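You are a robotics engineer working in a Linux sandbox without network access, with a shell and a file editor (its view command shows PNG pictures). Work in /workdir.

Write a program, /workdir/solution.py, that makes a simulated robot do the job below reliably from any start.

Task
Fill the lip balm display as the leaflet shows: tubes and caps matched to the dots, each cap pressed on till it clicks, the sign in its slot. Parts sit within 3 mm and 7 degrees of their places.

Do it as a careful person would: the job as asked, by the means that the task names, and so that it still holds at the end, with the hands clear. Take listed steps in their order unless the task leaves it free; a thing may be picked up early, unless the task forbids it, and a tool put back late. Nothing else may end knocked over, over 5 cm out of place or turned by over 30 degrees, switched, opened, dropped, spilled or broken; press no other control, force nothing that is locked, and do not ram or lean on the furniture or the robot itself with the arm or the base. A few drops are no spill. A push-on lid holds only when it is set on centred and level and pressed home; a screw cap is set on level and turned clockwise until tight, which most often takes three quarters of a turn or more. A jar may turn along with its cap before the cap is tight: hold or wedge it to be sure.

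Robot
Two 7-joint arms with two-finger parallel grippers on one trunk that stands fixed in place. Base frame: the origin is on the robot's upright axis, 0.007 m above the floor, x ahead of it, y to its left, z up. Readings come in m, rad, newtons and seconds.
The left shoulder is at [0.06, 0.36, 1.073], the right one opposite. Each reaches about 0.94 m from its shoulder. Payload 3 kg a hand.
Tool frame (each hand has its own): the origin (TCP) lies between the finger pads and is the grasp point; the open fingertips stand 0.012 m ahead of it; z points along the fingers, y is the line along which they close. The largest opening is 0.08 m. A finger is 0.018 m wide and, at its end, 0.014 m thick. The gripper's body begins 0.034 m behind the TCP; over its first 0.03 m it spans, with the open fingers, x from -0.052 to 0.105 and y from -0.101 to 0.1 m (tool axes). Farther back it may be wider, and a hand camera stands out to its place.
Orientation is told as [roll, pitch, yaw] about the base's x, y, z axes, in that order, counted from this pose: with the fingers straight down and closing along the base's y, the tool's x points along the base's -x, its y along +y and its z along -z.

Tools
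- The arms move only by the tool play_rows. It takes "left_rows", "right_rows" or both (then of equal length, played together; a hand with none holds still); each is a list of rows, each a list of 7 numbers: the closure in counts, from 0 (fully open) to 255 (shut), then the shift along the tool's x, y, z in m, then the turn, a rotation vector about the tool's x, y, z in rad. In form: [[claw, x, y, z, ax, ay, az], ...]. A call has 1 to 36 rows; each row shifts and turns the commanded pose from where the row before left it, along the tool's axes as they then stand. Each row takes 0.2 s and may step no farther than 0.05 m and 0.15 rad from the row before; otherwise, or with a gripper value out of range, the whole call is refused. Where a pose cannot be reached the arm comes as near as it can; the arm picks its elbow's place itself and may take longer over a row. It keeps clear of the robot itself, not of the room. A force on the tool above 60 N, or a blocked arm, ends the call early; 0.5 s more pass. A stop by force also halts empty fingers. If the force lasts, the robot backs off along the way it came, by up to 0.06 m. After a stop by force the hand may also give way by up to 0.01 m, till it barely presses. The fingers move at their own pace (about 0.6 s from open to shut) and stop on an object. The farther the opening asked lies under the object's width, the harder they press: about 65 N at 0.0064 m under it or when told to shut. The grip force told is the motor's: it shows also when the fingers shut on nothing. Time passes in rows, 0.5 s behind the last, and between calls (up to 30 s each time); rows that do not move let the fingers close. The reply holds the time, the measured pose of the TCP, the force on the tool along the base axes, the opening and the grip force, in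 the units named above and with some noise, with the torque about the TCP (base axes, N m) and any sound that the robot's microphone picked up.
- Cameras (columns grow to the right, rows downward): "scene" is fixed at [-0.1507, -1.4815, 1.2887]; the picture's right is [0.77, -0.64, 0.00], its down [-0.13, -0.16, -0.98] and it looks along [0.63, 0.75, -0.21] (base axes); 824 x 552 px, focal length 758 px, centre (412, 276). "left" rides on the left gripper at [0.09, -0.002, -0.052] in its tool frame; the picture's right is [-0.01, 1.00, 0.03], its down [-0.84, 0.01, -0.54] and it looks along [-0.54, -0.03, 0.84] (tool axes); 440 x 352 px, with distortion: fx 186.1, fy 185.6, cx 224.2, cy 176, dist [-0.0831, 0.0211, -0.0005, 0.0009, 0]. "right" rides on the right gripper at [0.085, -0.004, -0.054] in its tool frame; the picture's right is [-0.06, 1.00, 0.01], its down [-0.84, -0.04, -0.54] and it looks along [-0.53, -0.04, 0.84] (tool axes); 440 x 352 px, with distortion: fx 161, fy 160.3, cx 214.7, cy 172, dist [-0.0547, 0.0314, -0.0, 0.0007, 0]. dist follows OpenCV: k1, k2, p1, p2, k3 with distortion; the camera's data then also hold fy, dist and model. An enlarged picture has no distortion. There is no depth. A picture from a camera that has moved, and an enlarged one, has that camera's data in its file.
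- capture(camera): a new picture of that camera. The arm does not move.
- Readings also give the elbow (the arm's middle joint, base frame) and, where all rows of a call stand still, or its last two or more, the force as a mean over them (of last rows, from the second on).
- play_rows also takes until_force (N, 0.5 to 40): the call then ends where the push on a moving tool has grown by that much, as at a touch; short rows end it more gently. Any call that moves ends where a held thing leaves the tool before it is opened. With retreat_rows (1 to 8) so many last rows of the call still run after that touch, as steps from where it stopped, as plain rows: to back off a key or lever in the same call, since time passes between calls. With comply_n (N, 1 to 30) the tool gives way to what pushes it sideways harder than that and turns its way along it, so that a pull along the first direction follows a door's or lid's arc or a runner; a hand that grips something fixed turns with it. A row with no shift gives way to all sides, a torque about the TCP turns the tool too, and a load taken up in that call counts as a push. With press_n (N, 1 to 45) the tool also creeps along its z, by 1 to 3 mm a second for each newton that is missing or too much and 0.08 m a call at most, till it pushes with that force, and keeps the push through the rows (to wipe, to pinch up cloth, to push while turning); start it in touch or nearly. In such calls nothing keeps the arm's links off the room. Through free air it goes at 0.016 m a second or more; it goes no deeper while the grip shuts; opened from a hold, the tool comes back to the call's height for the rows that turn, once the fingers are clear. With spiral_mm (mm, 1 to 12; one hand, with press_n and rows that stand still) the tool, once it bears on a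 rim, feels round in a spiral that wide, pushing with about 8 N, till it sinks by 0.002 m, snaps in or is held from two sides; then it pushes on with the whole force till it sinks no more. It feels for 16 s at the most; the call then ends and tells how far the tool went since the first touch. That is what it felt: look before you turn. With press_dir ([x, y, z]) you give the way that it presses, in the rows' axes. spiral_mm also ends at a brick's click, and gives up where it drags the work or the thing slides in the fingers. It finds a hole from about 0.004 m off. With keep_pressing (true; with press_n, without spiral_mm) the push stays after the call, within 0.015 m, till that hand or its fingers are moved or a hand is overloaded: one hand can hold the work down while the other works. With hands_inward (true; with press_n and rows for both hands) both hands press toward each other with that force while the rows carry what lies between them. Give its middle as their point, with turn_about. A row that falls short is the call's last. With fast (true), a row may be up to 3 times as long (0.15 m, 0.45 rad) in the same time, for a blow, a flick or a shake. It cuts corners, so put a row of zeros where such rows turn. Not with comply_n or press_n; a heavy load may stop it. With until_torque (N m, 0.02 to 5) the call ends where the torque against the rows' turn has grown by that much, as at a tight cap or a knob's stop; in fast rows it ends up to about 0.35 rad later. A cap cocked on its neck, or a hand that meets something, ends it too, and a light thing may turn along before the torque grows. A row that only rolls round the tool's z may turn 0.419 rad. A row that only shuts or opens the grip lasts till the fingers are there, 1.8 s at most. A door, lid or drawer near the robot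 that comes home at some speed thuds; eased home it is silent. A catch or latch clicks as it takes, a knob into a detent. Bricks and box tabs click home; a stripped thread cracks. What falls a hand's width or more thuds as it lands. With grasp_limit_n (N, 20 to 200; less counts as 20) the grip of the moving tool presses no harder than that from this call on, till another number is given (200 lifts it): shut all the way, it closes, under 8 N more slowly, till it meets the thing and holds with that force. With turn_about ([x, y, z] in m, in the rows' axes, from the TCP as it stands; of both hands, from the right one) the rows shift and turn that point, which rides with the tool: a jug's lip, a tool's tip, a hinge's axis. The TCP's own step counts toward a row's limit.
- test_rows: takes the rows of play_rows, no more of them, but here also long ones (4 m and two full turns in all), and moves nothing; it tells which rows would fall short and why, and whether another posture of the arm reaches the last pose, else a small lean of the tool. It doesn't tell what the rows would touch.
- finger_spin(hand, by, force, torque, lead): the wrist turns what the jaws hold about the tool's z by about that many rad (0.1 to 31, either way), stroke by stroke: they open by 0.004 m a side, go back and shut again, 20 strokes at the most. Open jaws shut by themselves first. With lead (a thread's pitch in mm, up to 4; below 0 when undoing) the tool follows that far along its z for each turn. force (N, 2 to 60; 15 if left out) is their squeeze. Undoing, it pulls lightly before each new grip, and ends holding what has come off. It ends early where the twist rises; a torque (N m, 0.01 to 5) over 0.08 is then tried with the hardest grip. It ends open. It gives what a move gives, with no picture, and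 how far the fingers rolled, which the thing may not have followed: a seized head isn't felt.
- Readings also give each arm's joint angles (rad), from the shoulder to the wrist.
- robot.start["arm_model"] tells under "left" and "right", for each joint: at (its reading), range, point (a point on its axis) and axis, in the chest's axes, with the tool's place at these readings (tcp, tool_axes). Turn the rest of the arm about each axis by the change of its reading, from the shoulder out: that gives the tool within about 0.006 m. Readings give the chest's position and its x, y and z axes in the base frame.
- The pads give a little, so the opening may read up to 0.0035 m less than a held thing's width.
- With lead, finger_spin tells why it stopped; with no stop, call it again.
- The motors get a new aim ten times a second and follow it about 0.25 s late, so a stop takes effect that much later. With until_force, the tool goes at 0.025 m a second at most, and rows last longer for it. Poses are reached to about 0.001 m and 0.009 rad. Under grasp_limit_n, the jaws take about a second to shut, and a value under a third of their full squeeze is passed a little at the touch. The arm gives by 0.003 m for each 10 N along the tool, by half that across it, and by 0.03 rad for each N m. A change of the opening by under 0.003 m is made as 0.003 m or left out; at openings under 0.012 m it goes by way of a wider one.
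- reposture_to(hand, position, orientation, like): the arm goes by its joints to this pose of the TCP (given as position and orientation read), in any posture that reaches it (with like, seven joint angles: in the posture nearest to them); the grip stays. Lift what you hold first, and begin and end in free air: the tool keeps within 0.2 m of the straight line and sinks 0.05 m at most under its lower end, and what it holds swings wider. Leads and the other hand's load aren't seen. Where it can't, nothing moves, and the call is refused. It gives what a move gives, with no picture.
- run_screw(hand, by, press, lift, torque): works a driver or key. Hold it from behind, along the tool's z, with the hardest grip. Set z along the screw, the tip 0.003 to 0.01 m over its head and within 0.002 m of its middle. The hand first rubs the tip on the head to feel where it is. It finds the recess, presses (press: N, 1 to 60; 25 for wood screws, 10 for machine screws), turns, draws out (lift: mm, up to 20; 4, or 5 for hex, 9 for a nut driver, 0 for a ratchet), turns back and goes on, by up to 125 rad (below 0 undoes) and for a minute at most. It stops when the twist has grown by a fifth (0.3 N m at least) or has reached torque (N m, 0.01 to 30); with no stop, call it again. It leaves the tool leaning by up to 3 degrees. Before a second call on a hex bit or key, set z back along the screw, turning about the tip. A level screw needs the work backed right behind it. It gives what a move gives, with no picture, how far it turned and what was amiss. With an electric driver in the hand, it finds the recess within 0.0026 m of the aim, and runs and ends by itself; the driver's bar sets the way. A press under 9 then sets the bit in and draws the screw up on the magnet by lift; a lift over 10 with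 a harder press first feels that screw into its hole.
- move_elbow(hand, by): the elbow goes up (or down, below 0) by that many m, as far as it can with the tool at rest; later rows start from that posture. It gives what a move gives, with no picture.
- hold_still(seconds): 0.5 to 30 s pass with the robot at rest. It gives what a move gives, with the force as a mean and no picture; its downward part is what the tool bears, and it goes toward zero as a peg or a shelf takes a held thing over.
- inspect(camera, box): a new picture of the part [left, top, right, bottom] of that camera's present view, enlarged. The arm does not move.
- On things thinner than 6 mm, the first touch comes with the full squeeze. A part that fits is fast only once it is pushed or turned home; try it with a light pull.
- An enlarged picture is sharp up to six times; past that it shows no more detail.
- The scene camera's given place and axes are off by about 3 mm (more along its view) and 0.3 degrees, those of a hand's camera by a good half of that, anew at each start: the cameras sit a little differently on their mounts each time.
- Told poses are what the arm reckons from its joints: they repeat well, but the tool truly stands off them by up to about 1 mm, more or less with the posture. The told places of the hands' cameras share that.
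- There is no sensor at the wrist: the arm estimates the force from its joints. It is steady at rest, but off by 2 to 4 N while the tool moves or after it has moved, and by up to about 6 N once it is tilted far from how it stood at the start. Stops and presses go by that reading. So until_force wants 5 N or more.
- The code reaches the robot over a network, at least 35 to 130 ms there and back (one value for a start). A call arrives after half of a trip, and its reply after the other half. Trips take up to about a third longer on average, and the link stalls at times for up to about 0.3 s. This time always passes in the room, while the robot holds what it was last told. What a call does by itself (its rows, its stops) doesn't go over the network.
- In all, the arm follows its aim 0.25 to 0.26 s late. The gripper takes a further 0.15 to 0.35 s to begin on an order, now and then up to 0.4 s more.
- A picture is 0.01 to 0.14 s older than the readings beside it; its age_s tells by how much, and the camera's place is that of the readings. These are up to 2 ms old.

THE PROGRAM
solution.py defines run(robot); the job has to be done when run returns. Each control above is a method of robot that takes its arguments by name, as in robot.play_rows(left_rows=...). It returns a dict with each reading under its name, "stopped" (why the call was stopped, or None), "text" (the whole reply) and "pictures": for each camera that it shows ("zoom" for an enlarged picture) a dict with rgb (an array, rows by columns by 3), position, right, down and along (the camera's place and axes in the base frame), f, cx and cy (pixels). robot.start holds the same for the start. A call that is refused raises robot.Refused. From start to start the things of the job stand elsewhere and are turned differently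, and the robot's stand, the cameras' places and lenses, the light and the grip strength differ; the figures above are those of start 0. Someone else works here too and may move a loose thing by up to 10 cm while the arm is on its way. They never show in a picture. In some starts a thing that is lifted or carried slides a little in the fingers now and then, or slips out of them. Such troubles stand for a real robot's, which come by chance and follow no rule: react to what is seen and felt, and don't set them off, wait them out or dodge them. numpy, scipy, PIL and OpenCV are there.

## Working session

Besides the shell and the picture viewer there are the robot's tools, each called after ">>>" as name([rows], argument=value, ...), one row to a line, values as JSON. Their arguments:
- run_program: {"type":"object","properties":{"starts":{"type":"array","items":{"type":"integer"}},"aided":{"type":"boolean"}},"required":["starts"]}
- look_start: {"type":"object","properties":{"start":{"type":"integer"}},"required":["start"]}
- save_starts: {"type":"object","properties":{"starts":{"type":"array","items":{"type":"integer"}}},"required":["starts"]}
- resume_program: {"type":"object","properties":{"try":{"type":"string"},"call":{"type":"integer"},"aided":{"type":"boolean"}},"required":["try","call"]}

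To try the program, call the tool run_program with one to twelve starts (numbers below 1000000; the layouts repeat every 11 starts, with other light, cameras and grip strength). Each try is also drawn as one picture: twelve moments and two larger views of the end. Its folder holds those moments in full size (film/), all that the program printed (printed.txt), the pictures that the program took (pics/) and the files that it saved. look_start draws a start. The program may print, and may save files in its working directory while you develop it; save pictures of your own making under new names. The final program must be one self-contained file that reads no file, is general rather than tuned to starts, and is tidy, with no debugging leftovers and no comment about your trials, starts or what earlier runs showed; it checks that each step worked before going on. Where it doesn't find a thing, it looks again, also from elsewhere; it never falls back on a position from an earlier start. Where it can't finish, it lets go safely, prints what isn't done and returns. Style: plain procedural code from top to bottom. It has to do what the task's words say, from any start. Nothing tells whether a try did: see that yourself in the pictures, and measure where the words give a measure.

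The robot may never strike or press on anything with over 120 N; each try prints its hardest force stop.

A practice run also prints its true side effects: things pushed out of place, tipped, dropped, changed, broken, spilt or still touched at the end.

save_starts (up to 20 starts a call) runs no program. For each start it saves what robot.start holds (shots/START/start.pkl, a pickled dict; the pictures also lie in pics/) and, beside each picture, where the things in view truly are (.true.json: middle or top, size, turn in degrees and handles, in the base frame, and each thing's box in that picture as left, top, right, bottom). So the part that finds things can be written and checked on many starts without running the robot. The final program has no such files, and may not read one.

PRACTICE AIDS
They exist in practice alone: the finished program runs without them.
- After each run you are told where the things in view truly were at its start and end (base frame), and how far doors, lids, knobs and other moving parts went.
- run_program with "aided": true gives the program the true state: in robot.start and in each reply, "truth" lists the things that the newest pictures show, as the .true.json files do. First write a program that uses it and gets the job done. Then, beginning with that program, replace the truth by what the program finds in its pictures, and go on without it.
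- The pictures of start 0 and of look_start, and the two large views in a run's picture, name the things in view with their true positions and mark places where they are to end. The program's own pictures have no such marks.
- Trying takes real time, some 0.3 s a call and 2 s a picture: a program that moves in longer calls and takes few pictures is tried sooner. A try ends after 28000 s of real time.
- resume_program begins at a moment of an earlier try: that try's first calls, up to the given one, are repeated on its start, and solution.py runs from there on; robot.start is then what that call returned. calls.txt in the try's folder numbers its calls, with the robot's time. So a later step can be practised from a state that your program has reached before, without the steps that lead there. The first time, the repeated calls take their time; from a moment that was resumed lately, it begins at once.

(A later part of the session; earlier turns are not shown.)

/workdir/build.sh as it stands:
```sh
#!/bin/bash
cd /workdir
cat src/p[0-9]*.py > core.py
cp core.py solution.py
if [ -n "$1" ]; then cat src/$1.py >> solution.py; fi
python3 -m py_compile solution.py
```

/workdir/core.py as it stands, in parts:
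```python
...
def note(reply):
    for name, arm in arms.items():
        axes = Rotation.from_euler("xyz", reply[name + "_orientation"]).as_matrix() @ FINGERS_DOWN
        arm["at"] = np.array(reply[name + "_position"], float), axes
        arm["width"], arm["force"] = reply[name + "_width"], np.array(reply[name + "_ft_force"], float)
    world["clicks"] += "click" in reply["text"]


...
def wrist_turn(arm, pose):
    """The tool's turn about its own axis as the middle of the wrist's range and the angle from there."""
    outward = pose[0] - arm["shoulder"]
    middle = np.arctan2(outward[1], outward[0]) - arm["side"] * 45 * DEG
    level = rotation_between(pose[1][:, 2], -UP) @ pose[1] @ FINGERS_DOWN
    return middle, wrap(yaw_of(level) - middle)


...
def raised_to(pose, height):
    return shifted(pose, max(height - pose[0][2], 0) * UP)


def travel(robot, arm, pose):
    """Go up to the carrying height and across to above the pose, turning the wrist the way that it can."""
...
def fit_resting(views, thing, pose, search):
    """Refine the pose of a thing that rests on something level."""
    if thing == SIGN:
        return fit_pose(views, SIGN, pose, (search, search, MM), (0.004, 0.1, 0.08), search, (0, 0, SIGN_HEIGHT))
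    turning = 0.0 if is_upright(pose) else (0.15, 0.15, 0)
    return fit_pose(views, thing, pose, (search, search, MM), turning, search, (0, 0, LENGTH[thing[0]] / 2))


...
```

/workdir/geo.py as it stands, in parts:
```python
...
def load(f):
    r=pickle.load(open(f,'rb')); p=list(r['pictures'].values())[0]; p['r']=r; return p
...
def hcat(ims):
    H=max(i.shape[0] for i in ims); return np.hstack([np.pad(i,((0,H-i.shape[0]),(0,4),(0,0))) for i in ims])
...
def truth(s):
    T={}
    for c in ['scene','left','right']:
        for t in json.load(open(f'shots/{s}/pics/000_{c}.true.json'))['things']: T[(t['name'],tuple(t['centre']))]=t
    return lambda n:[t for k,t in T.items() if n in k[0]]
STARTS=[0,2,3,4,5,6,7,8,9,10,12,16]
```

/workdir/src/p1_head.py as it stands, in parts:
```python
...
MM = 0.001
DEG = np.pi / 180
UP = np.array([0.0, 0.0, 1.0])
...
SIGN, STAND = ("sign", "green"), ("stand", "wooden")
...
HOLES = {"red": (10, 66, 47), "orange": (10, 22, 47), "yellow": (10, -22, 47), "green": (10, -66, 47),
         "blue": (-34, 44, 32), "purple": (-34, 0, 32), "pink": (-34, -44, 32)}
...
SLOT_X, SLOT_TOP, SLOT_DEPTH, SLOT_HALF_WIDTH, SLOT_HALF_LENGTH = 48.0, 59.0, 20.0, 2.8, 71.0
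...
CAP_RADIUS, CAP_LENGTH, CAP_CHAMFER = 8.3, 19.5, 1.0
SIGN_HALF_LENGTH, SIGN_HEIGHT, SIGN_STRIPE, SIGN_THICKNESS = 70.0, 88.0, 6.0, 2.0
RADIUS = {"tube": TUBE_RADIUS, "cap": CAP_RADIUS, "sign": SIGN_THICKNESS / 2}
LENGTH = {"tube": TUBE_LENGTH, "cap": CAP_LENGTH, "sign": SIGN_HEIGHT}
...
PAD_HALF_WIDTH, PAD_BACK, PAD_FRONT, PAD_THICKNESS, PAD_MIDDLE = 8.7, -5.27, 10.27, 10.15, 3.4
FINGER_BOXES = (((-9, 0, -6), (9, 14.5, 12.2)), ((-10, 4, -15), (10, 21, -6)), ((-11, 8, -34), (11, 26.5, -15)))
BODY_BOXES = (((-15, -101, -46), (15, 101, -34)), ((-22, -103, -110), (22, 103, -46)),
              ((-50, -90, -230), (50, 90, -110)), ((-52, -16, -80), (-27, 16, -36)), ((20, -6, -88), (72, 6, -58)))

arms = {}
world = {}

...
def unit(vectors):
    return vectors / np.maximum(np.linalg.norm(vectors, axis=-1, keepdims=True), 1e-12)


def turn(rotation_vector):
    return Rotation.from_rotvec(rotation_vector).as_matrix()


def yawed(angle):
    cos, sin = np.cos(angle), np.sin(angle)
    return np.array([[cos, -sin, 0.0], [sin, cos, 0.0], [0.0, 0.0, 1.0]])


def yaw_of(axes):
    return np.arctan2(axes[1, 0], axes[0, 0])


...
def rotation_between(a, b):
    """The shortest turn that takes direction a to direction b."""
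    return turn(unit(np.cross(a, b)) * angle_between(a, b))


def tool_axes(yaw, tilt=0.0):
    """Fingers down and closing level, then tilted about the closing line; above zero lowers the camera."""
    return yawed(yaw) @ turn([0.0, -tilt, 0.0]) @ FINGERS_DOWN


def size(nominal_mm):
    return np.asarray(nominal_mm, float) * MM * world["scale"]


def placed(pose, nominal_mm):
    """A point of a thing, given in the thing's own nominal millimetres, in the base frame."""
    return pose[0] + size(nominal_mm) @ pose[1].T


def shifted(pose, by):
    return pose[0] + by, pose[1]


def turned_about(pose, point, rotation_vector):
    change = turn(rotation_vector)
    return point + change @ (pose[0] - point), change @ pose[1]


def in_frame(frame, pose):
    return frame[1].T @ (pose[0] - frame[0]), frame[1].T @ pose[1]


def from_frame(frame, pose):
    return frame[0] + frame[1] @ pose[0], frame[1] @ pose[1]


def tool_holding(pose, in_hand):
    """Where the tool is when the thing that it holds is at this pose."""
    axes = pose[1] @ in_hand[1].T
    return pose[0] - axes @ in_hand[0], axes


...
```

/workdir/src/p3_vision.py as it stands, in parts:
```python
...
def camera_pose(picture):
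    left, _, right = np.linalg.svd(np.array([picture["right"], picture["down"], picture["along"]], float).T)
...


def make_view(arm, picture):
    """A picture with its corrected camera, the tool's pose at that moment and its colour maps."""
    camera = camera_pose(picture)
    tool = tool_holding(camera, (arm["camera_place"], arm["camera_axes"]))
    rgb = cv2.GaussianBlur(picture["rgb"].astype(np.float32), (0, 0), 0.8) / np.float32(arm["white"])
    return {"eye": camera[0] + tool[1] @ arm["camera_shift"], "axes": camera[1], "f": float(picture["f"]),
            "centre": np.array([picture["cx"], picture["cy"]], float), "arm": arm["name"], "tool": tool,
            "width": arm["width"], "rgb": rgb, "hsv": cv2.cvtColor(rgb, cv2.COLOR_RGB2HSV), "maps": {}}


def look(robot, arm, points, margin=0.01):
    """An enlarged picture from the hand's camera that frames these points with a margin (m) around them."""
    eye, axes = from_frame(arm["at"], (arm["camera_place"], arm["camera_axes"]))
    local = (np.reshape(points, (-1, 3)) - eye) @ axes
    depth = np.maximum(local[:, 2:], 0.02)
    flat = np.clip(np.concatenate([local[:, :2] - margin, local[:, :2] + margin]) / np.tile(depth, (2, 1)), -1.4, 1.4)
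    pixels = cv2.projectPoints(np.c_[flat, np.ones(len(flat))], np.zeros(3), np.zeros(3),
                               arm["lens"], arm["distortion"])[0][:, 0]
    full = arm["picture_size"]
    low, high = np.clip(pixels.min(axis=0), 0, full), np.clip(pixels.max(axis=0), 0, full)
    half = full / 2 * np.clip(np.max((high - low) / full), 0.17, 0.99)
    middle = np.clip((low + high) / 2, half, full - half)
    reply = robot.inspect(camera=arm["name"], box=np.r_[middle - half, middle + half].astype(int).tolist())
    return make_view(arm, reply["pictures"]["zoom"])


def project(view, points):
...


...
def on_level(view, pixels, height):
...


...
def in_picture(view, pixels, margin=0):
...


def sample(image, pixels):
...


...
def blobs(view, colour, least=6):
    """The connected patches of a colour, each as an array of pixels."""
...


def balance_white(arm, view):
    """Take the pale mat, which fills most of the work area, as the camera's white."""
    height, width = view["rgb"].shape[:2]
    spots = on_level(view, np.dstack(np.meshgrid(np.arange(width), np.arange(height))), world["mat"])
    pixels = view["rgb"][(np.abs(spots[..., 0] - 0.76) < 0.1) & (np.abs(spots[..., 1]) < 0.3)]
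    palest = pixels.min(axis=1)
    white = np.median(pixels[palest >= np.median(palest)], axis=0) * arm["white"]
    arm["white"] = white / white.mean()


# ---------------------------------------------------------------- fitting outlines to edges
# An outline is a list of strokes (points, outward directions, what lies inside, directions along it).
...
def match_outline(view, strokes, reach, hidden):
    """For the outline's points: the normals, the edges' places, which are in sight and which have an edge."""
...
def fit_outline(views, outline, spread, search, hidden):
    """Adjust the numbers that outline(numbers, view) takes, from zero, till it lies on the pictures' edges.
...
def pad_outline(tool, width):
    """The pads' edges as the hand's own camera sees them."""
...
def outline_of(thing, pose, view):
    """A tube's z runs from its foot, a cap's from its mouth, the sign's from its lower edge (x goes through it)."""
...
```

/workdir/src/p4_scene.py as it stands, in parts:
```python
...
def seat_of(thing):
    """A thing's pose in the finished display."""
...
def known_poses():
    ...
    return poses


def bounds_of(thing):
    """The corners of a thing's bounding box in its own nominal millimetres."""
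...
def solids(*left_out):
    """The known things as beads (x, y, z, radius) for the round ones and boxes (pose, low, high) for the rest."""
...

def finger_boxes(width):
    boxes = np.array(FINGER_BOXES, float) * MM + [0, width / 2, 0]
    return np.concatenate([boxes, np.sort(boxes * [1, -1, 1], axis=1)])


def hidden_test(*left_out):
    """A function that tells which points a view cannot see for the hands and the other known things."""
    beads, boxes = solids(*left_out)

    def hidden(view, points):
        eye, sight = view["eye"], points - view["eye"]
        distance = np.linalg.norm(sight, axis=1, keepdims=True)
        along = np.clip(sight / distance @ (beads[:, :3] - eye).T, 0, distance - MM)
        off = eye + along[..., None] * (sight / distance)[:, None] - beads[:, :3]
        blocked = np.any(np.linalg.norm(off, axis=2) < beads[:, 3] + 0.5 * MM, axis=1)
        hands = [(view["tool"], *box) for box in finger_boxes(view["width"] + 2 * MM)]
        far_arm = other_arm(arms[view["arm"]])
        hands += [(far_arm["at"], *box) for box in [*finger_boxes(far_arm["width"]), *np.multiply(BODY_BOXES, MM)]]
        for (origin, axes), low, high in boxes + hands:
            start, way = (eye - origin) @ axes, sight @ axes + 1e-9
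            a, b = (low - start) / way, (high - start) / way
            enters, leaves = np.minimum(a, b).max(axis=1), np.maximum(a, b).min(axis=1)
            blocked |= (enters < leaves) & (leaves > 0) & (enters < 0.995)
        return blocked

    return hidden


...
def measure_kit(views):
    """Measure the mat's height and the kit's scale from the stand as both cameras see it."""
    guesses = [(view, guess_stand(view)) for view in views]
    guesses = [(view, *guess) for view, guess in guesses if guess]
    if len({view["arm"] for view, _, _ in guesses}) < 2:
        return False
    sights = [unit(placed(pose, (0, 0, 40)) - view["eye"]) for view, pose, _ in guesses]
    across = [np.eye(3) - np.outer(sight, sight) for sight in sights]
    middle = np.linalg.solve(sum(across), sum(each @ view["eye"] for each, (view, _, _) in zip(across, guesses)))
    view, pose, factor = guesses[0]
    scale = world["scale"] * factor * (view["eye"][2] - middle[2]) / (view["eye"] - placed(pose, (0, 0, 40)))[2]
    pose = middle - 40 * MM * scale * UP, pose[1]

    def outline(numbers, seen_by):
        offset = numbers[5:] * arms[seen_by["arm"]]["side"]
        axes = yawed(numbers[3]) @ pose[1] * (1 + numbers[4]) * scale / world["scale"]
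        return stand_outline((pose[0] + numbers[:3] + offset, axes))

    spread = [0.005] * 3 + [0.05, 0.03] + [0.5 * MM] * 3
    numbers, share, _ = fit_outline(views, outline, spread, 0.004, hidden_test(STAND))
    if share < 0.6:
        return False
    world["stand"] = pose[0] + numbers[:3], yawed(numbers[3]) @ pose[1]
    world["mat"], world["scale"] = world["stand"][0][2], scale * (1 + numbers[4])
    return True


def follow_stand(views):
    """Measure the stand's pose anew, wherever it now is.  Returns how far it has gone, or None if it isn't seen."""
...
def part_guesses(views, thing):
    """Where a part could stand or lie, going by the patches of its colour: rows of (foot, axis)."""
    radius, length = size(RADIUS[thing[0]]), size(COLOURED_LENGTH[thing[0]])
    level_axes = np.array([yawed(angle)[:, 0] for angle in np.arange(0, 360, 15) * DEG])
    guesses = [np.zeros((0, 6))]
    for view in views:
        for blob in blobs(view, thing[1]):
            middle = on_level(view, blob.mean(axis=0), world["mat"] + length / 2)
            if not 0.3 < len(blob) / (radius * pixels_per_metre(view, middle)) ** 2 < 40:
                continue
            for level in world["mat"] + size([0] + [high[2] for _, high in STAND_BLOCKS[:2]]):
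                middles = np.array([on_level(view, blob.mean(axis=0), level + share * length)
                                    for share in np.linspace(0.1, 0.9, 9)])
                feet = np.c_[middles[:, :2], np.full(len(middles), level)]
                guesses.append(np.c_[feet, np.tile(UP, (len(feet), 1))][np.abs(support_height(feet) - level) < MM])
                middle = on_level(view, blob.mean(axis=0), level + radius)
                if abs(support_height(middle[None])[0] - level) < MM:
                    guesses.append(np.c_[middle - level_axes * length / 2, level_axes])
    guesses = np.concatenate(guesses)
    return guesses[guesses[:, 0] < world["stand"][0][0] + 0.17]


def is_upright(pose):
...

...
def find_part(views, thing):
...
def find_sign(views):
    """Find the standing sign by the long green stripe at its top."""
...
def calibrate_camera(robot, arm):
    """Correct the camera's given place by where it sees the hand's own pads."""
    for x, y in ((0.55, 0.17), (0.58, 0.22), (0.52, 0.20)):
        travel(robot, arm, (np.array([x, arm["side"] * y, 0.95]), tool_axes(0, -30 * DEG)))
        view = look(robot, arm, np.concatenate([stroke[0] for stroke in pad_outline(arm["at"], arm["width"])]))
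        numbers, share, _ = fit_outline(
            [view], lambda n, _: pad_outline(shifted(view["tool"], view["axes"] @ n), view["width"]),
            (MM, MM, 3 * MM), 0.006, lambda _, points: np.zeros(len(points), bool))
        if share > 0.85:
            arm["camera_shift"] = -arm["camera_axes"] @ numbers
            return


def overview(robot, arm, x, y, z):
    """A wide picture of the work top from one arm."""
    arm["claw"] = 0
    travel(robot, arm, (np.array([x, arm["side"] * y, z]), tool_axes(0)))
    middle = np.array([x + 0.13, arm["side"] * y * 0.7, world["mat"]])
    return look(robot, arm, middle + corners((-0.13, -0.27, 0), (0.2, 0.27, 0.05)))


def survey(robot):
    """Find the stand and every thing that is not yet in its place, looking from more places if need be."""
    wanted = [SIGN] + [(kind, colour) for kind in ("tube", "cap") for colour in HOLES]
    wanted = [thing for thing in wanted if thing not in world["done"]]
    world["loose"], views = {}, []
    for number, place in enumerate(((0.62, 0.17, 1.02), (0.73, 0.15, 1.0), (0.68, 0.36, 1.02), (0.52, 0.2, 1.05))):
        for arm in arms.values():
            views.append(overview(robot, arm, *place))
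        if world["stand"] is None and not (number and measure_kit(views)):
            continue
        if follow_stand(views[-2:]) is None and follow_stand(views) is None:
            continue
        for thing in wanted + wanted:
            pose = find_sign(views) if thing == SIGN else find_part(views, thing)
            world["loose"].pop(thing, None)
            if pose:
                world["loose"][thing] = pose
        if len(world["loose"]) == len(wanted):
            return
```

```bash
cd /workdir && python3 - <<'EOF'
p=open('src/p3_vision.py').read()
a=p.index("def make_view"); b=p.index("def look(")
p=p[:a]+'''def make_view(arm, picture):
    """A picture with its corrected camera, where the hands were at that moment, and its colours."""
    camera = camera_pose(picture)
    tool = tool_holding(camera, (arm["camera_place"], arm["camera_axes"]))
    view = {"eye": camera[0] + tool[1] @ arm["camera_shift"], "axes": camera[1], "f": float(picture["f"]),
            "centre": np.array([picture["cx"], picture["cy"]], float), "arm": arm, "tool": tool,
            "hands": [(each["at"], *box) for each in arms.values() for box in hand_boxes(each["width"] + 2 * MM)],
            "raw": cv2.GaussianBlur(picture["rgb"].astype(np.float32), (0, 0), 0.8)}
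    set_colours(view)
    return view


def set_colours(view):
    view["rgb"] = view["raw"] / np.float32(view["arm"]["white"])
    view["hsv"], view["maps"] = cv2.cvtColor(view["rgb"], cv2.COLOR_RGB2HSV), {}


'''+p[b:]
a=p.index("def balance_white"); b=p.index("# ---------------------------------------------------------------- fitting outlines")
p=p[:a]+'''def balance_white(view):
    """Take the pale mat, which fills most of the work area, as the camera's white."""
    height, width = view["raw"].shape[:2]
    spots = on_level(view, np.dstack(np.meshgrid(np.arange(width), np.arange(height))), world["mat"])
    pixels = view["raw"][(np.abs(spots[..., 0] - 0.76) < 0.1) & (np.abs(spots[..., 1]) < 0.3)]
    palest = pixels.min(axis=1)
    white = np.median(pixels[palest >= np.median(palest)], axis=0)
    view["arm"]["white"] = white / white.mean()
    set_colours(view)


'''+p[b:]
open('src/p3_vision.py','w').write(p)
p=open('src/p4_scene.py').read()
a=p.index("def finger_boxes"); b=p.index("def hidden_test")
p=p[:a]+'''def hand_boxes(width):
    """The fingers (the first six) and the hand's body as boxes (low, high) in the tool frame."""
    finger = np.multiply(FINGER_BOXES, MM) + [0, width / 2, 0]
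    return np.concatenate([finger, np.sort(finger * [1, -1, 1], axis=1), np.multiply(BODY_BOXES, MM)])


'''+p[b:]
a=p.index('        hands = [(view["tool"]'); b=p.index("            start, way = ")
p=p[:a]+'''        for (origin, axes), low, high in boxes + view["hands"]:
'''+p[b:]
p=p.replace('''len({view["arm"] for view, _, _ in guesses})''','''len({view["arm"]["name"] for view, _, _ in guesses})''')
p=p.replace('''arms[seen_by["arm"]]["side"]''','''seen_by["arm"]["side"]''')
p=p.replace('''    return guesses[guesses[:, 0] < world["stand"][0][0] + 0.17]''','''    return guesses[guesses[:, 0] < FARTHEST]''')
p=p.replace('''    guesses = [np.zeros((0, 6))]
''','''    guesses = [np.r_[seat_of((thing[0], colour))[0], UP][None] for colour in HOLES
               if (("tube", colour) in world["done"]) == (thing[0] == "cap")]
''').replace("guesses = np.concatenate(guesses)","guesses = np.concatenate(guesses + [np.zeros((0, 6))])")
p=p.replace('''shifted(view["tool"], view["axes"] @ n), view["width"])''','''shifted(view["tool"], view["axes"] @ n), arm["width"])''')
a=p.index("def overview")
p=p[:a]+'''def overview(robot, arm, x, y, z):
    """A wide picture of the work top from one arm."""
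    arm["claw"] = 0
    travel(robot, arm, (np.array([x, arm["side"] * y, z]), tool_axes(0)))
    middle = np.array([x + 0.1, arm["side"] * y, world["mat"]])
    view = look(robot, arm, middle + np.array([(-0.13, 0, 0), (0.2, 0, 0.05), (0, -0.29, 0), (0, 0.29, 0)]))
    if world["stand"] is None:
        balance_white(view)
    return view


def find_things(views):
    """Find each thing that is not yet in its place.  The second round knows what hides what."""
    wanted = [SIGN] + [(kind, colour) for kind in ("tube", "cap") for colour in HOLES]
    wanted = [thing for thing in wanted if thing not in world["done"]]
    world["loose"] = {}
    for thing in wanted + wanted:
        pose = find_sign(views) if thing == SIGN else find_part(views, thing)
        world["loose"].pop(thing, None)
        if pose:
            world["loose"][thing] = pose
    return len(world["loose"]) == len(wanted)


def survey(robot):
    """Find the stand and all the loose things, looking from more places while one is missing."""
    world["views"] = views = []
    for place in LOOKOUTS:
        for arm in arms.values():
            views.append(overview(robot, arm, *place))
        if len(views) < 4 or world["stand"] is None and not measure_kit(views):
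            continue
        if follow_stand(views) is not None and find_things(views):
            break
    if world["stand"] is None:
        raise RuntimeError("the stand was not found")
    things = {**known_poses(), STAND: world["stand"]}
    world["far"] = max(world["far"], *(placed(pose, bounds_of(thing))[:, 0].max() for thing, pose in things.items()))
'''
open('src/p4_scene.py','w').write(p)
p=open('src/p1_head.py').read()
p=p.replace('''arms = {}
''','''# Where the hands go (x, |y|, z) for a view of the work top, and the x beyond which nothing is in reach.
LOOKOUTS = ((0.62, 0.17, 1.02), (0.73, 0.16, 0.99), (0.68, 0.36, 1.02), (0.52, 0.2, 1.05))
FARTHEST = 0.96

arms = {}
''')
open('src/p1_head.py','w').write(p)
EOF
cat > src/p5_plan.py <<'EOF'


# ---------------------------------------------------------------- choosing grasps
# A pose's cost grows as the arm nears the end of its reach or the hand comes close to something.

def obstacles(near, *left_out):
    """The known things around a point as rows of (x, y, z, radius)."""
    beads, boxes = solids(*left_out)
    spots = [beads]
    for (origin, axes), low, high in boxes:
        counts = ((high - low) / (0.007, 0.007, 0.025)).astype(int) + 2
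        x, y, z = (np.linspace(*each) for each in zip(low, high, counts))
        points = origin + np.array(list(product(x, y, z[1:]))) @ axes.T
        spots.append(np.c_[points, np.zeros(len(points))])
    spots = np.concatenate(spots)
    return spots[np.linalg.norm(spots[:, :2] - near[:2], axis=1) < 0.19]


def stretch(arm, point, pointing):
    """How far the arm's two long links must reach for this place of the tool; they span 0.719 m."""
    wrist = point - 0.207 * pointing - arm["shoulder"]
    along = wrist @ pointing
    return np.hypot(np.sqrt(max(wrist @ wrist - along ** 2, 0)) - 0.088, along)


def clearance(arm, pose, width, spots):
    """The hand's least distance from the spots, the mat and the leaflet that leans behind the kit."""
    camera = arm["camera_place"] + (0.004, 0, -0.005)
    boxes = np.concatenate([hand_boxes(width), [[camera - 0.015, camera + 0.015]]])
    middles, halves = boxes.mean(axis=1), (boxes[:, 1] - boxes[:, 0]) / 2

    def room(origin, normal):
        local = normal @ pose[1]
        return (pose[0] - origin) @ normal + middles @ local - halves @ np.abs(local)

    over_mat = room(world["mat"] * UP, UP)[len(FINGER_BOXES) * 2:].min()
    before_leaflet = room(np.array([world["far"] + 0.035, 0, world["mat"]]), unit(np.array([-1, 0, 0.4]))).min()
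    local = (spots[:, :3] - pose[0]) @ pose[1]
    close = local[:, 2] < 0.035
    outside = np.maximum(np.abs(local[close, None] - middles) - halves, 0)
    gaps = np.sqrt(np.sum(outside ** 2, axis=2).min(axis=1)) - spots[close, 3]
    return min(over_mat, before_leaflet, gaps.min(initial=1.0))


def pose_cost(arm, pose, width, spots):
    above = raised_to(pose, world["mat"] + 0.19)
    reach = max(stretch(arm, each[0], pose[1][:, 2]) for each in (pose, above))
    if reach > 0.712 or pose[1][2, 2] > -0.35:
        return np.inf
    wrist = abs(wrist_turn(arm, pose)[1])
    gap = clearance(arm, pose, width, spots) if wrist < 148 * DEG else 0.0
    if gap < 1.5 * MM:
        return np.inf
    return (max(reach - 0.685, 0) / 0.018) ** 2 + (max(0.011 - gap, 0) / 0.0035) ** 2 + (wrist / (150 * DEG)) ** 4


def grasp_at(nominal_mm, axes):
    """A thing's pose in the tool frame when the pads' middle is on this point of it, with the tool at these axes."""
    return in_frame((size(nominal_mm) - PAD_MIDDLE * MM * axes[:, 2], axes), (np.zeros(3), np.eye(3)))


def best_holding(arm, pose, in_hand, width, spots):
    """The cheapest way round a part's axis to hold it at this pose: (cost, the tool's pose)."""
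    axis = pose[1][:, 2]
    axes = rotation_between(UP, axis) @ yawed(0 if is_upright(pose) else np.arctan2(axis[1], axis[0]))
    best = np.inf, None
    for spin in np.arange(0, 360, 10 if is_upright(pose) else 180) * DEG:
        tool = tool_holding((pose[0], axes @ yawed(spin)), in_hand)
        tips = tool[0][2] + 12.2 * MM * tool[1][2, 2] - PAD_HALF_WIDTH * MM * abs(tool[1][2, 0])
        tool = shifted(tool, max(pose[0][2] - size(CAP_RADIUS) * (not is_upright(pose)) + 2 * MM - tips, 0) * UP)
        best = min(best, (pose_cost(arm, tool, width, spots), tool), key=lambda each: each[0])
    return best


def opening(kind, spare):
    return 2 * size(RADIUS[kind]) + spare


def plan_part(thing, goal):
    """The best grasp that serves both for picking a part up and for standing it at the goal: (cost, arm, pose)."""
    kind, pose = thing[0], world["loose"][thing]
    here, there = obstacles(pose[0], thing), obstacles(goal[0], thing, ("tube", thing[1]))
    best = np.inf, None, None
    for tilt, height, arm in product(sorted(range(-65, 60, 5), key=abs), GRASP_HEIGHTS[kind], arms.values()):
        cost = (tilt / 25) ** 2 + GRASP_HEIGHTS[kind].index(height) * 0.5
        if cost < best[0]:
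            in_hand = grasp_at((0, 0, height), tool_axes(0, tilt * DEG))
            picking, tool = best_holding(arm, pose, in_hand, opening(kind, PICK_SPARE), here)
            if cost + picking < best[0]:
                cost += picking + best_holding(arm, goal, in_hand, opening(kind, RELEASE_SPARE), there)[0]
                best = min(best, (cost, arm, tool), key=lambda each: each[0])
    return best


def plan_press(cap, working_arm):
    """The best pose for shut fingertips on top of a cap: (cost, arm, pose)."""
    seat = seat_of(cap)
    spots = obstacles(seat[0], cap, ("tube", cap[1]))
    best = np.inf, None, None
    for tilt, arm in product(sorted(range(-30, 35, 5), key=abs), arms.values()):
        cost = (tilt / 10) ** 2 + 4 * (arm is not working_arm)
        if cost < best[0]:
            axes = tool_axes(0, tilt * DEG)
            touching = np.array([6.0 * np.sign(tilt), 0, 12.2]) * MM
            in_hand = in_frame((size(CAP_LENGTH) * UP - axes @ touching, axes), (np.zeros(3), np.eye(3)))
            pressing, tool = best_holding(arm, seat, in_hand, 0.0, spots)
            best = min(best, (cost + pressing, arm, tool), key=lambda each: each[0])
    return best


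def slot_entry(lean, depth):
    """The sign's pose when it leans toward the robot and reaches this far (m) into the slot."""
    mouth = placed(world["stand"], (SLOT_X, 0, SLOT_TOP))
    axes = world["stand"][1] @ turn([0, -lean, 0])
    return mouth - depth * axes[:, 2], axes


def best_lean(arm, in_hand):
    """The least costly lean at which this arm can bring the held sign into the slot: (cost, lean)."""
    spots = obstacles(seat_of(SIGN)[0], SIGN)
    options = []
    for degrees in (0, 3, 8, 12, 16, 20):
        depth = size(SLOT_DEPTH if degrees <= 3 else 12)
        tool = tool_holding(slot_entry(degrees * DEG, depth), in_hand)
        cost = pose_cost(arm, tool, SIGN_OPENING, spots) + degrees / 3 + 6 * (degrees > 3)
        options.append((cost, degrees * DEG))
    return min(options)


def plan_sign():
    """The best pinch on the sign's top edge: (cost, arm, pose, the sign's pose in the hand)."""
    pose = world["loose"][SIGN]
    spots = obstacles(pose[0], SIGN)
    top_edge = size(np.linspace((0, -SIGN_HALF_LENGTH, SIGN_HEIGHT), (0, SIGN_HALF_LENGTH, SIGN_HEIGHT), 29))
    best = np.inf, None, None, None
    for tilt, along, side, arm in product(range(-30, 35, 10), (0, -25, 25, -50, 50), (-90, 90), arms.values()):
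        point = (0, along, SIGN_HEIGHT - 9.5)
        in_hand = grasp_at(point, tool_axes(side * DEG, tilt * DEG))
        for lean in range(-16, 28, 4):
            cost = (tilt / 25) ** 2 + (along / 60) ** 2 + (lean / 11) ** 2
            if cost >= best[0]:
                continue
            tool = tool_holding(turned_about(pose, placed(pose, point), -lean * DEG * pose[1][:, 1]), in_hand)
            edge = from_frame(tool, in_hand)
            edge = np.c_[edge[0] + top_edge @ edge[1].T, np.zeros(len(top_edge))]
            cost += pose_cost(arm, tool, SIGN_OPENING, np.concatenate([spots, edge]))
            if cost < best[0]:
                best = min(best, (cost + best_lean(arm, in_hand)[0], arm, tool, in_hand), key=lambda each: each[0])
    return best


def is_bare_mat(views, point):
    """Whether a patch around the point is plain and pale in the views that show it."""
    patch = point + np.array(list(product(np.linspace(-0.02, 0.02, 11), np.linspace(-0.02, 0.02, 11), [0])))
    hidden, verdicts = hidden_test(), []
    for view in views:
        pixels = project(view, patch)
        shown = in_picture(view, pixels) & ~hidden(view, patch)
        if shown.mean() > 0.7:
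            _, saturation, value = sample(view["hsv"], pixels[None])[0][shown].T
            verdicts.append(saturation.max() < 0.2 and value.min() > 0.65 * np.median(value))
    return bool(verdicts) and all(verdicts)


def free_place(*left_out):
    """An upright pose on bare mat with room around it, as near as can be to where both arms reach with ease."""
    spots = obstacles(np.array([0.7, 0.0]), *left_out)
    options = []
    for x, y in product(np.arange(0.62, 0.78, 0.015), np.arange(-0.14, 0.15, 0.02)):
        room = np.linalg.norm(spots[:, :2] - (x, y), axis=1).min(initial=1.0)
        options.append((np.hypot(x - 0.68, y) + 5 * max(0.06 - room, 0), x, y, room))
    for _, x, y, room in sorted(options):
        point = np.array([x, y, world["mat"]])
        if room > 0.03 and is_bare_mat(world["views"], point):
            return point, np.eye(3)
    raise RuntimeError("there is no free place on the mat")
EOF
python3 - <<'EOF'
p=open('/workdir/src/p1_head.py').read()
p=p.replace('''# Where the hands go''','''# Grasps: the pads' height on a part (nominal mm), and how much wider than the part the fingers open.
GRASP_HEIGHTS = {"tube": (44, 49), "cap": (14,)}
PICK_SPARE, RELEASE_SPARE, SIGN_OPENING = 8 * MM, 5 * MM, 22 * MM

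# Where the hands go''')
open('/workdir/src/p1_head.py','w').write(p)
EOF
./build.sh
cat > off.py <<'EOF'
import pickle,numpy as np,cv2,core as C
from geo import truth,STARTS,hcat
np.set_printoptions(precision=2,suppress=True,linewidth=170)
def getview(h,f):
    r=pickle.load(open(f,'rb')); rd=dict(r['readings']); rd['text']=''
    C.note(rd)
    return C.make_view(C.arms[h],r['pictures']['zoom'])
def setup(s):
    d=f'runs/006_start{s}/'; g=truth(s)
    C.world.update(mat=0.75,scale=0.96,stand=None,loose={},done=set(),clicks=0,far=0)
    for h,side in (('left',1),('right',-1)):
        m=pickle.load(open(d+f'pad_{h}.pkl','rb'))['mount']; l,_,rr=np.linalg.svd(m['R'])
        C.arms[h]=dict(name=h,side=side,shoulder=np.array([0.06,0.36*side,1.073]),held=None,camera_axes=l@rr,camera_place=m['t'],camera_shift=np.zeros(3),white=np.ones(3),width=0.08)
    for h,arm in C.arms.items():
        v=getview(h,d+f'pad_{h}.pkl');T=v['tool']
        n,share,cnt=C.fit_outline([v],lambda n,view:C.pad_outline((T[0]+v['axes']@n,T[1]),arm['width']),[0.001,0.001,0.003],0.006,lambda v,p:np.zeros(len(p),bool))
        arm['camera_shift']=-arm['camera_axes']@n
        C.balance_white(getview(h,d+f'wide_{h}.pkl'))
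    return d,g
def draw(view,things,z=2,crop=False):
    im=np.clip(255*(view['rgb']/255)**0.75,0,255).astype(np.uint8)[:,:,::-1]
    im=cv2.resize(im,None,fx=z,fy=z,interpolation=cv2.INTER_CUBIC)
    for thing,pose in things.items():
        strokes=C.outline_of(thing,pose,view)
        n,e,vis,found=C.match_outline(view,strokes,3,C.hidden_test(thing))
        px=C.project(view,np.concatenate([s[0] for s in strokes]))
        for p,q,v,f in zip(px,e,vis,found):
            if not np.all(np.abs(p)<5000): continue
            ok=f and np.linalg.norm(p-q)<1.3
            cv2.circle(im,tuple(np.round(((p+0.5)*z-0.5)*4).astype(int).tolist()),4,(0,255,0) if ok else (0,0,255) if v else (255,128,0),-1,cv2.LINE_AA,2)
    if crop:
        lo=np.maximum((px.min(0)-12)*z,0).astype(int);hi=((px.max(0)+12)*z).astype(int); im=im[lo[1]:hi[1],lo[0]:hi[0]]
    return im[::-1,::-1].copy()
def grid(ims,cols):
    rows=[hcat(ims[i:i+cols]) for i in range(0,len(ims),cols)];W=max(r.shape[1] for r in rows)
    return np.vstack([np.pad(r,((0,3),(0,W-r.shape[1]),(0,0))) for r in rows])
EOF
cat > t_find.py <<'EOF'
from off import *
import time,sys
W={}
for s in STARTS:
    d,g=setup(s); t=time.time()
    V=[getview(h,d+f'{n}_{h}.pkl') for n in ('wide','stand') for h in C.arms]
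    ok=C.measure_kit(V); st=g('stand')[0]
    C.follow_stand(V); ok2=C.find_things(V)
    w=C.world
    errs=[]
    for th,p in w['loose'].items():
        c=C.placed(p,(0,0,C.LENGTH[th[0]]/2)); T=np.array([x['centre'] for x in g(th[0])]); e=(c-T[np.linalg.norm(T-c,axis=1).argmin()])*1e3
        errs.append(np.linalg.norm(e))
        if np.linalg.norm(e)>2.5 or not C.is_upright(p): print('   ',th,e,p[1][:,2])
    print(s,ok,ok2,len(w['loose']),'k',round(w['scale']/(st['size'][0]/0.18),4),'mat',round((w['mat']-st['foot_top_z'][0])*1e3,2),(w['stand'][0][:2]-st['centre'][:2])*1e3,round(np.degrees(C.yaw_of(w['stand'][1]))-st['yaw']-90,1),'max',round(max(errs),1),round(time.time()-t,1))
    W[s]=({k:v for k,v in w.items()},{h:dict(a) for h,a in C.arms.items()})
pickle.dump(W,open('v/worlds.pkl','wb'))
EOF
python3 t_find.py
```

```text
    ('tube', 'yellow') [8.57 1.18 0.52] [0. 0. 1.]
    ('tube', 'blue') [-14.06  -1.82   0.08] [0. 0. 1.]
0 True False 13 k 1.004 mat 0.12 [-2.18  0.65] -0.1 max 14.2 9.6
2 True False 14 k 1.0031 mat -0.33 [-0.82 -0.55] -0.3 max 1.9 13.8
    ('tube', 'orange') [-2.19 -1.85  0.93] [0. 0. 1.]
    ('tube', 'yellow') [-2.06 -1.67  1.53] [0. 0. 1.]
    ('tube', 'green') [-2.47 -2.26  0.98] [0. 0. 1.]
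    ('tube', 'blue') [-2.02 -1.82  0.97] [0. 0. 1.]
    ('tube', 'purple') [-2.13 -1.3   0.97] [0. 0. 1.]
    ('tube', 'pink') [-3.05 -2.89  0.89] [0. 0. 1.]
    ('cap', 'blue') [-2.3  -0.71  1.71] [0. 0. 1.]
3 True False 14 k 1.0024 mat 0.71 [-0.8  -0.59] 0.2 max 4.3 12.2
    ('tube', 'green') [-2.06 -0.82  2.43] [0. 0. 1.]
    ('tube', 'purple') [-1.92 -0.56  1.87] [0. 0. 1.]
    ('cap', 'red') [-1.19 -0.18  2.21] [0. 0. 1.]
    ('cap', 'orange') [-0.92  0.9   2.34] [0. 0. 1.]
    ('cap', 'green') [-1.43 -0.05  2.27] [0. 0. 1.]
    ('cap', 'purple') [-1.34  0.73  2.15] [0. 0. 1.]
    ('cap', 'pink') [  9.97 332.69   1.91] [0. 0. 1.]
4 True False 14 k 0.9933 mat 2.43 [-0.95  0.34] 0.5 max 332.8 9.6
    ('tube', 'purple') [ 8.11  3.25 -1.24] [0. 0. 1.]
5 True False 14 k 1.002 mat -1.5 [-1.03 -0.19] -0.2 max 8.8 8.4
    ('tube', 'orange') [ -48.83 -458.33   -0.59] [0. 0. 1.]
6 True False 12 k 1.0003 mat -0.44 [-1.2   0.45] -0.1 max 460.9 11.5
    ('tube', 'red') [-2.19 -2.86  2.24] [0. 0. 1.]
    ('tube', 'orange') [-2.93 -2.69  2.  ] [0. 0. 1.]
    ('tube', 'yellow') [-3.11 -2.42  2.28] [0. 0. 1.]
    ('tube', 'green') [3.96 0.15 2.28] [0. 0. 1.]
    ('tube', 'blue') [-2.42 -2.41  2.11] [0. 0. 1.]
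    ('tube', 'purple') [-0.65 -2.18  2.74] [0. 0. 1.]
    ('tube', 'pink') [-2.28 -3.6   1.99] [0. 0. 1.]
    ('cap', 'red') [-2.87  0.63  1.62] [0. 0. 1.]
    ('cap', 'orange') [-2.52  0.7   1.7 ] [0. 0. 1.]
    ('cap', 'yellow') [-2.8  -0.72  2.4 ] [0. 0. 1.]
    ('cap', 'green') [-2.89  0.12  1.59] [0. 0. 1.]
    ('cap', 'blue') [-2.75 -0.52  1.57] [0. 0. 1.]
    ('cap', 'purple') [-2.74 -0.91  1.39] [0. 0. 1.]
    ('cap', 'pink') [-2.39 -0.07  1.62] [0. 0. 1.]
7 True False 14 k 0.9931 mat 2.34 [-2.69 -1.18] 0.1 max 4.7 13.4
    ('tube', 'orange') [-3.18 -0.25  0.29] [0. 0. 1.]
    ('tube', 'yellow') [-3.13  0.26  0.22] [0. 0. 1.]
    ('tube', 'green') [-3.5   0.22  0.59] [0. 0. 1.]
    ('tube', 'purple') [-4.09 -0.71  0.84] [0. 0. 1.]
    ('tube', 'pink') [-2.53 -0.32  0.11] [0. 0. 1.]
8 True False 13 k 0.9969 mat 1.08 [-2.56  0.41] -0.0 max 4.2 11.8
9 True False 14 k 1.0058 mat -1.15 [-0.16  0.38] 0.3 max 2.2 8.1
    ('tube', 'red') [-2.57 -1.72 -0.42] [0. 0. 1.]
    ('tube', 'orange') [-3.07 -2.16 -0.48] [0. 0. 1.]
    ('tube', 'yellow') [-2.2  -1.05 -0.66] [0. 0. 1.]
    ('tube', 'green') [-2.77 -1.29 -0.41] [0. 0. 1.]
    ('tube', 'blue') [-2.38 -0.74 -0.57] [0. 0. 1.]
    ('tube', 'purple') [-2.86 -1.68 -0.03] [0. 0. 1.]
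    ('cap', 'purple') [-2.62 -1.56  0.69] [0. 0. 1.]
10 True False 14 k 1.001 mat -1.14 [-1.44 -0.47] 0.2 max 3.8 12.0
    ('tube', 'red') [-3.4  -0.91  1.53] [0. 0. 1.]
    ('tube', 'orange') [-1.06 -0.97  2.42] [0. 0. 1.]
    ('tube', 'green') [-1.01 -0.8   2.19] [0. 0. 1.]
    ('tube', 'blue') [-3.74 -1.8   1.42] [0. 0. 1.]
    ('tube', 'purple') [-3.8  -1.18  2.  ] [0. 0. 1.]
    ('tube', 'pink') [-3.28 -0.82  1.97] [0. 0. 1.]
    ('cap', 'green') [-1.72  0.57  1.91] [0. 0. 1.]
    ('cap', 'pink') [-1.86  0.75  1.93] [0. 0. 1.]
12 True False 14 k 0.9906 mat 2.95 [-1.02  0.19] -0.0 max 4.5 10.4
    ('tube', 'pink') [ 7.33  3.88 -0.58] [0. 0. 1.]
    ('cap', 'yellow') [-2.84 -0.4  -0.68] [0. 0. 1.]
    ('cap', 'green') [-2.49  0.26 -0.5 ] [0. 0. 1.]
    ('cap', 'purple') [-2.87 -0.24 -0.85] [0. 0. 1.]
16 True False 14 k 0.9992 mat -0.72 [-1.1  -0.03] -0.6 max 8.3 9.7
```

```bash
cd /workdir && cat > t_show.py <<'EOF'
from off import *
import sys
W=pickle.load(open('v/worlds.pkl','rb'))
ims=[]
for a in sys.argv[1:]:
    s,n,h=a.split(':');s=int(s)
    d,g=setup(s); C.world.update(W[s][0])
    v=getview(h,d+n+'.pkl'); print(s,[t for st in C.LEAFLET_STEPS for t in st if t not in C.world['loose']])
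    th=dict(C.world['loose'])
    if C.SIGN not in th:
        sg=g('sign')[0]; th[C.SIGN]=(np.r_[sg['centre'][:2],C.world['mat']],C.yawed(np.radians(sg['yaw']-90)))
        print(C.fit_resting([v],C.SIGN,th[C.SIGN],0.005)[1],[len(b) for b in C.blobs(v,'green')])
    ims.append(draw(v,th,2))
cv2.imwrite('v/a.png',grid(ims,2))
EOF
python3 t_show.py 0:wide_left:left 0:sign:right 6:wide_left:left 4:wide_right:right
```

```text
0 [('cap', 'yellow'), ('sign', 'green')]
0.0 [134, 16, 12, 8, 7, 6]
0 [('cap', 'yellow'), ('sign', 'green')]
0.968421052631579 [2535]
6 [('cap', 'orange'), ('cap', 'pink'), ('sign', 'green')]
0.5283018867924528 [132, 104, 48, 9, 6]
4 [('sign', 'green')]
0.37 [477, 94, 52, 46, 29, 28, 25, 18, 11, 9, 7, 6, 6, 6]
```

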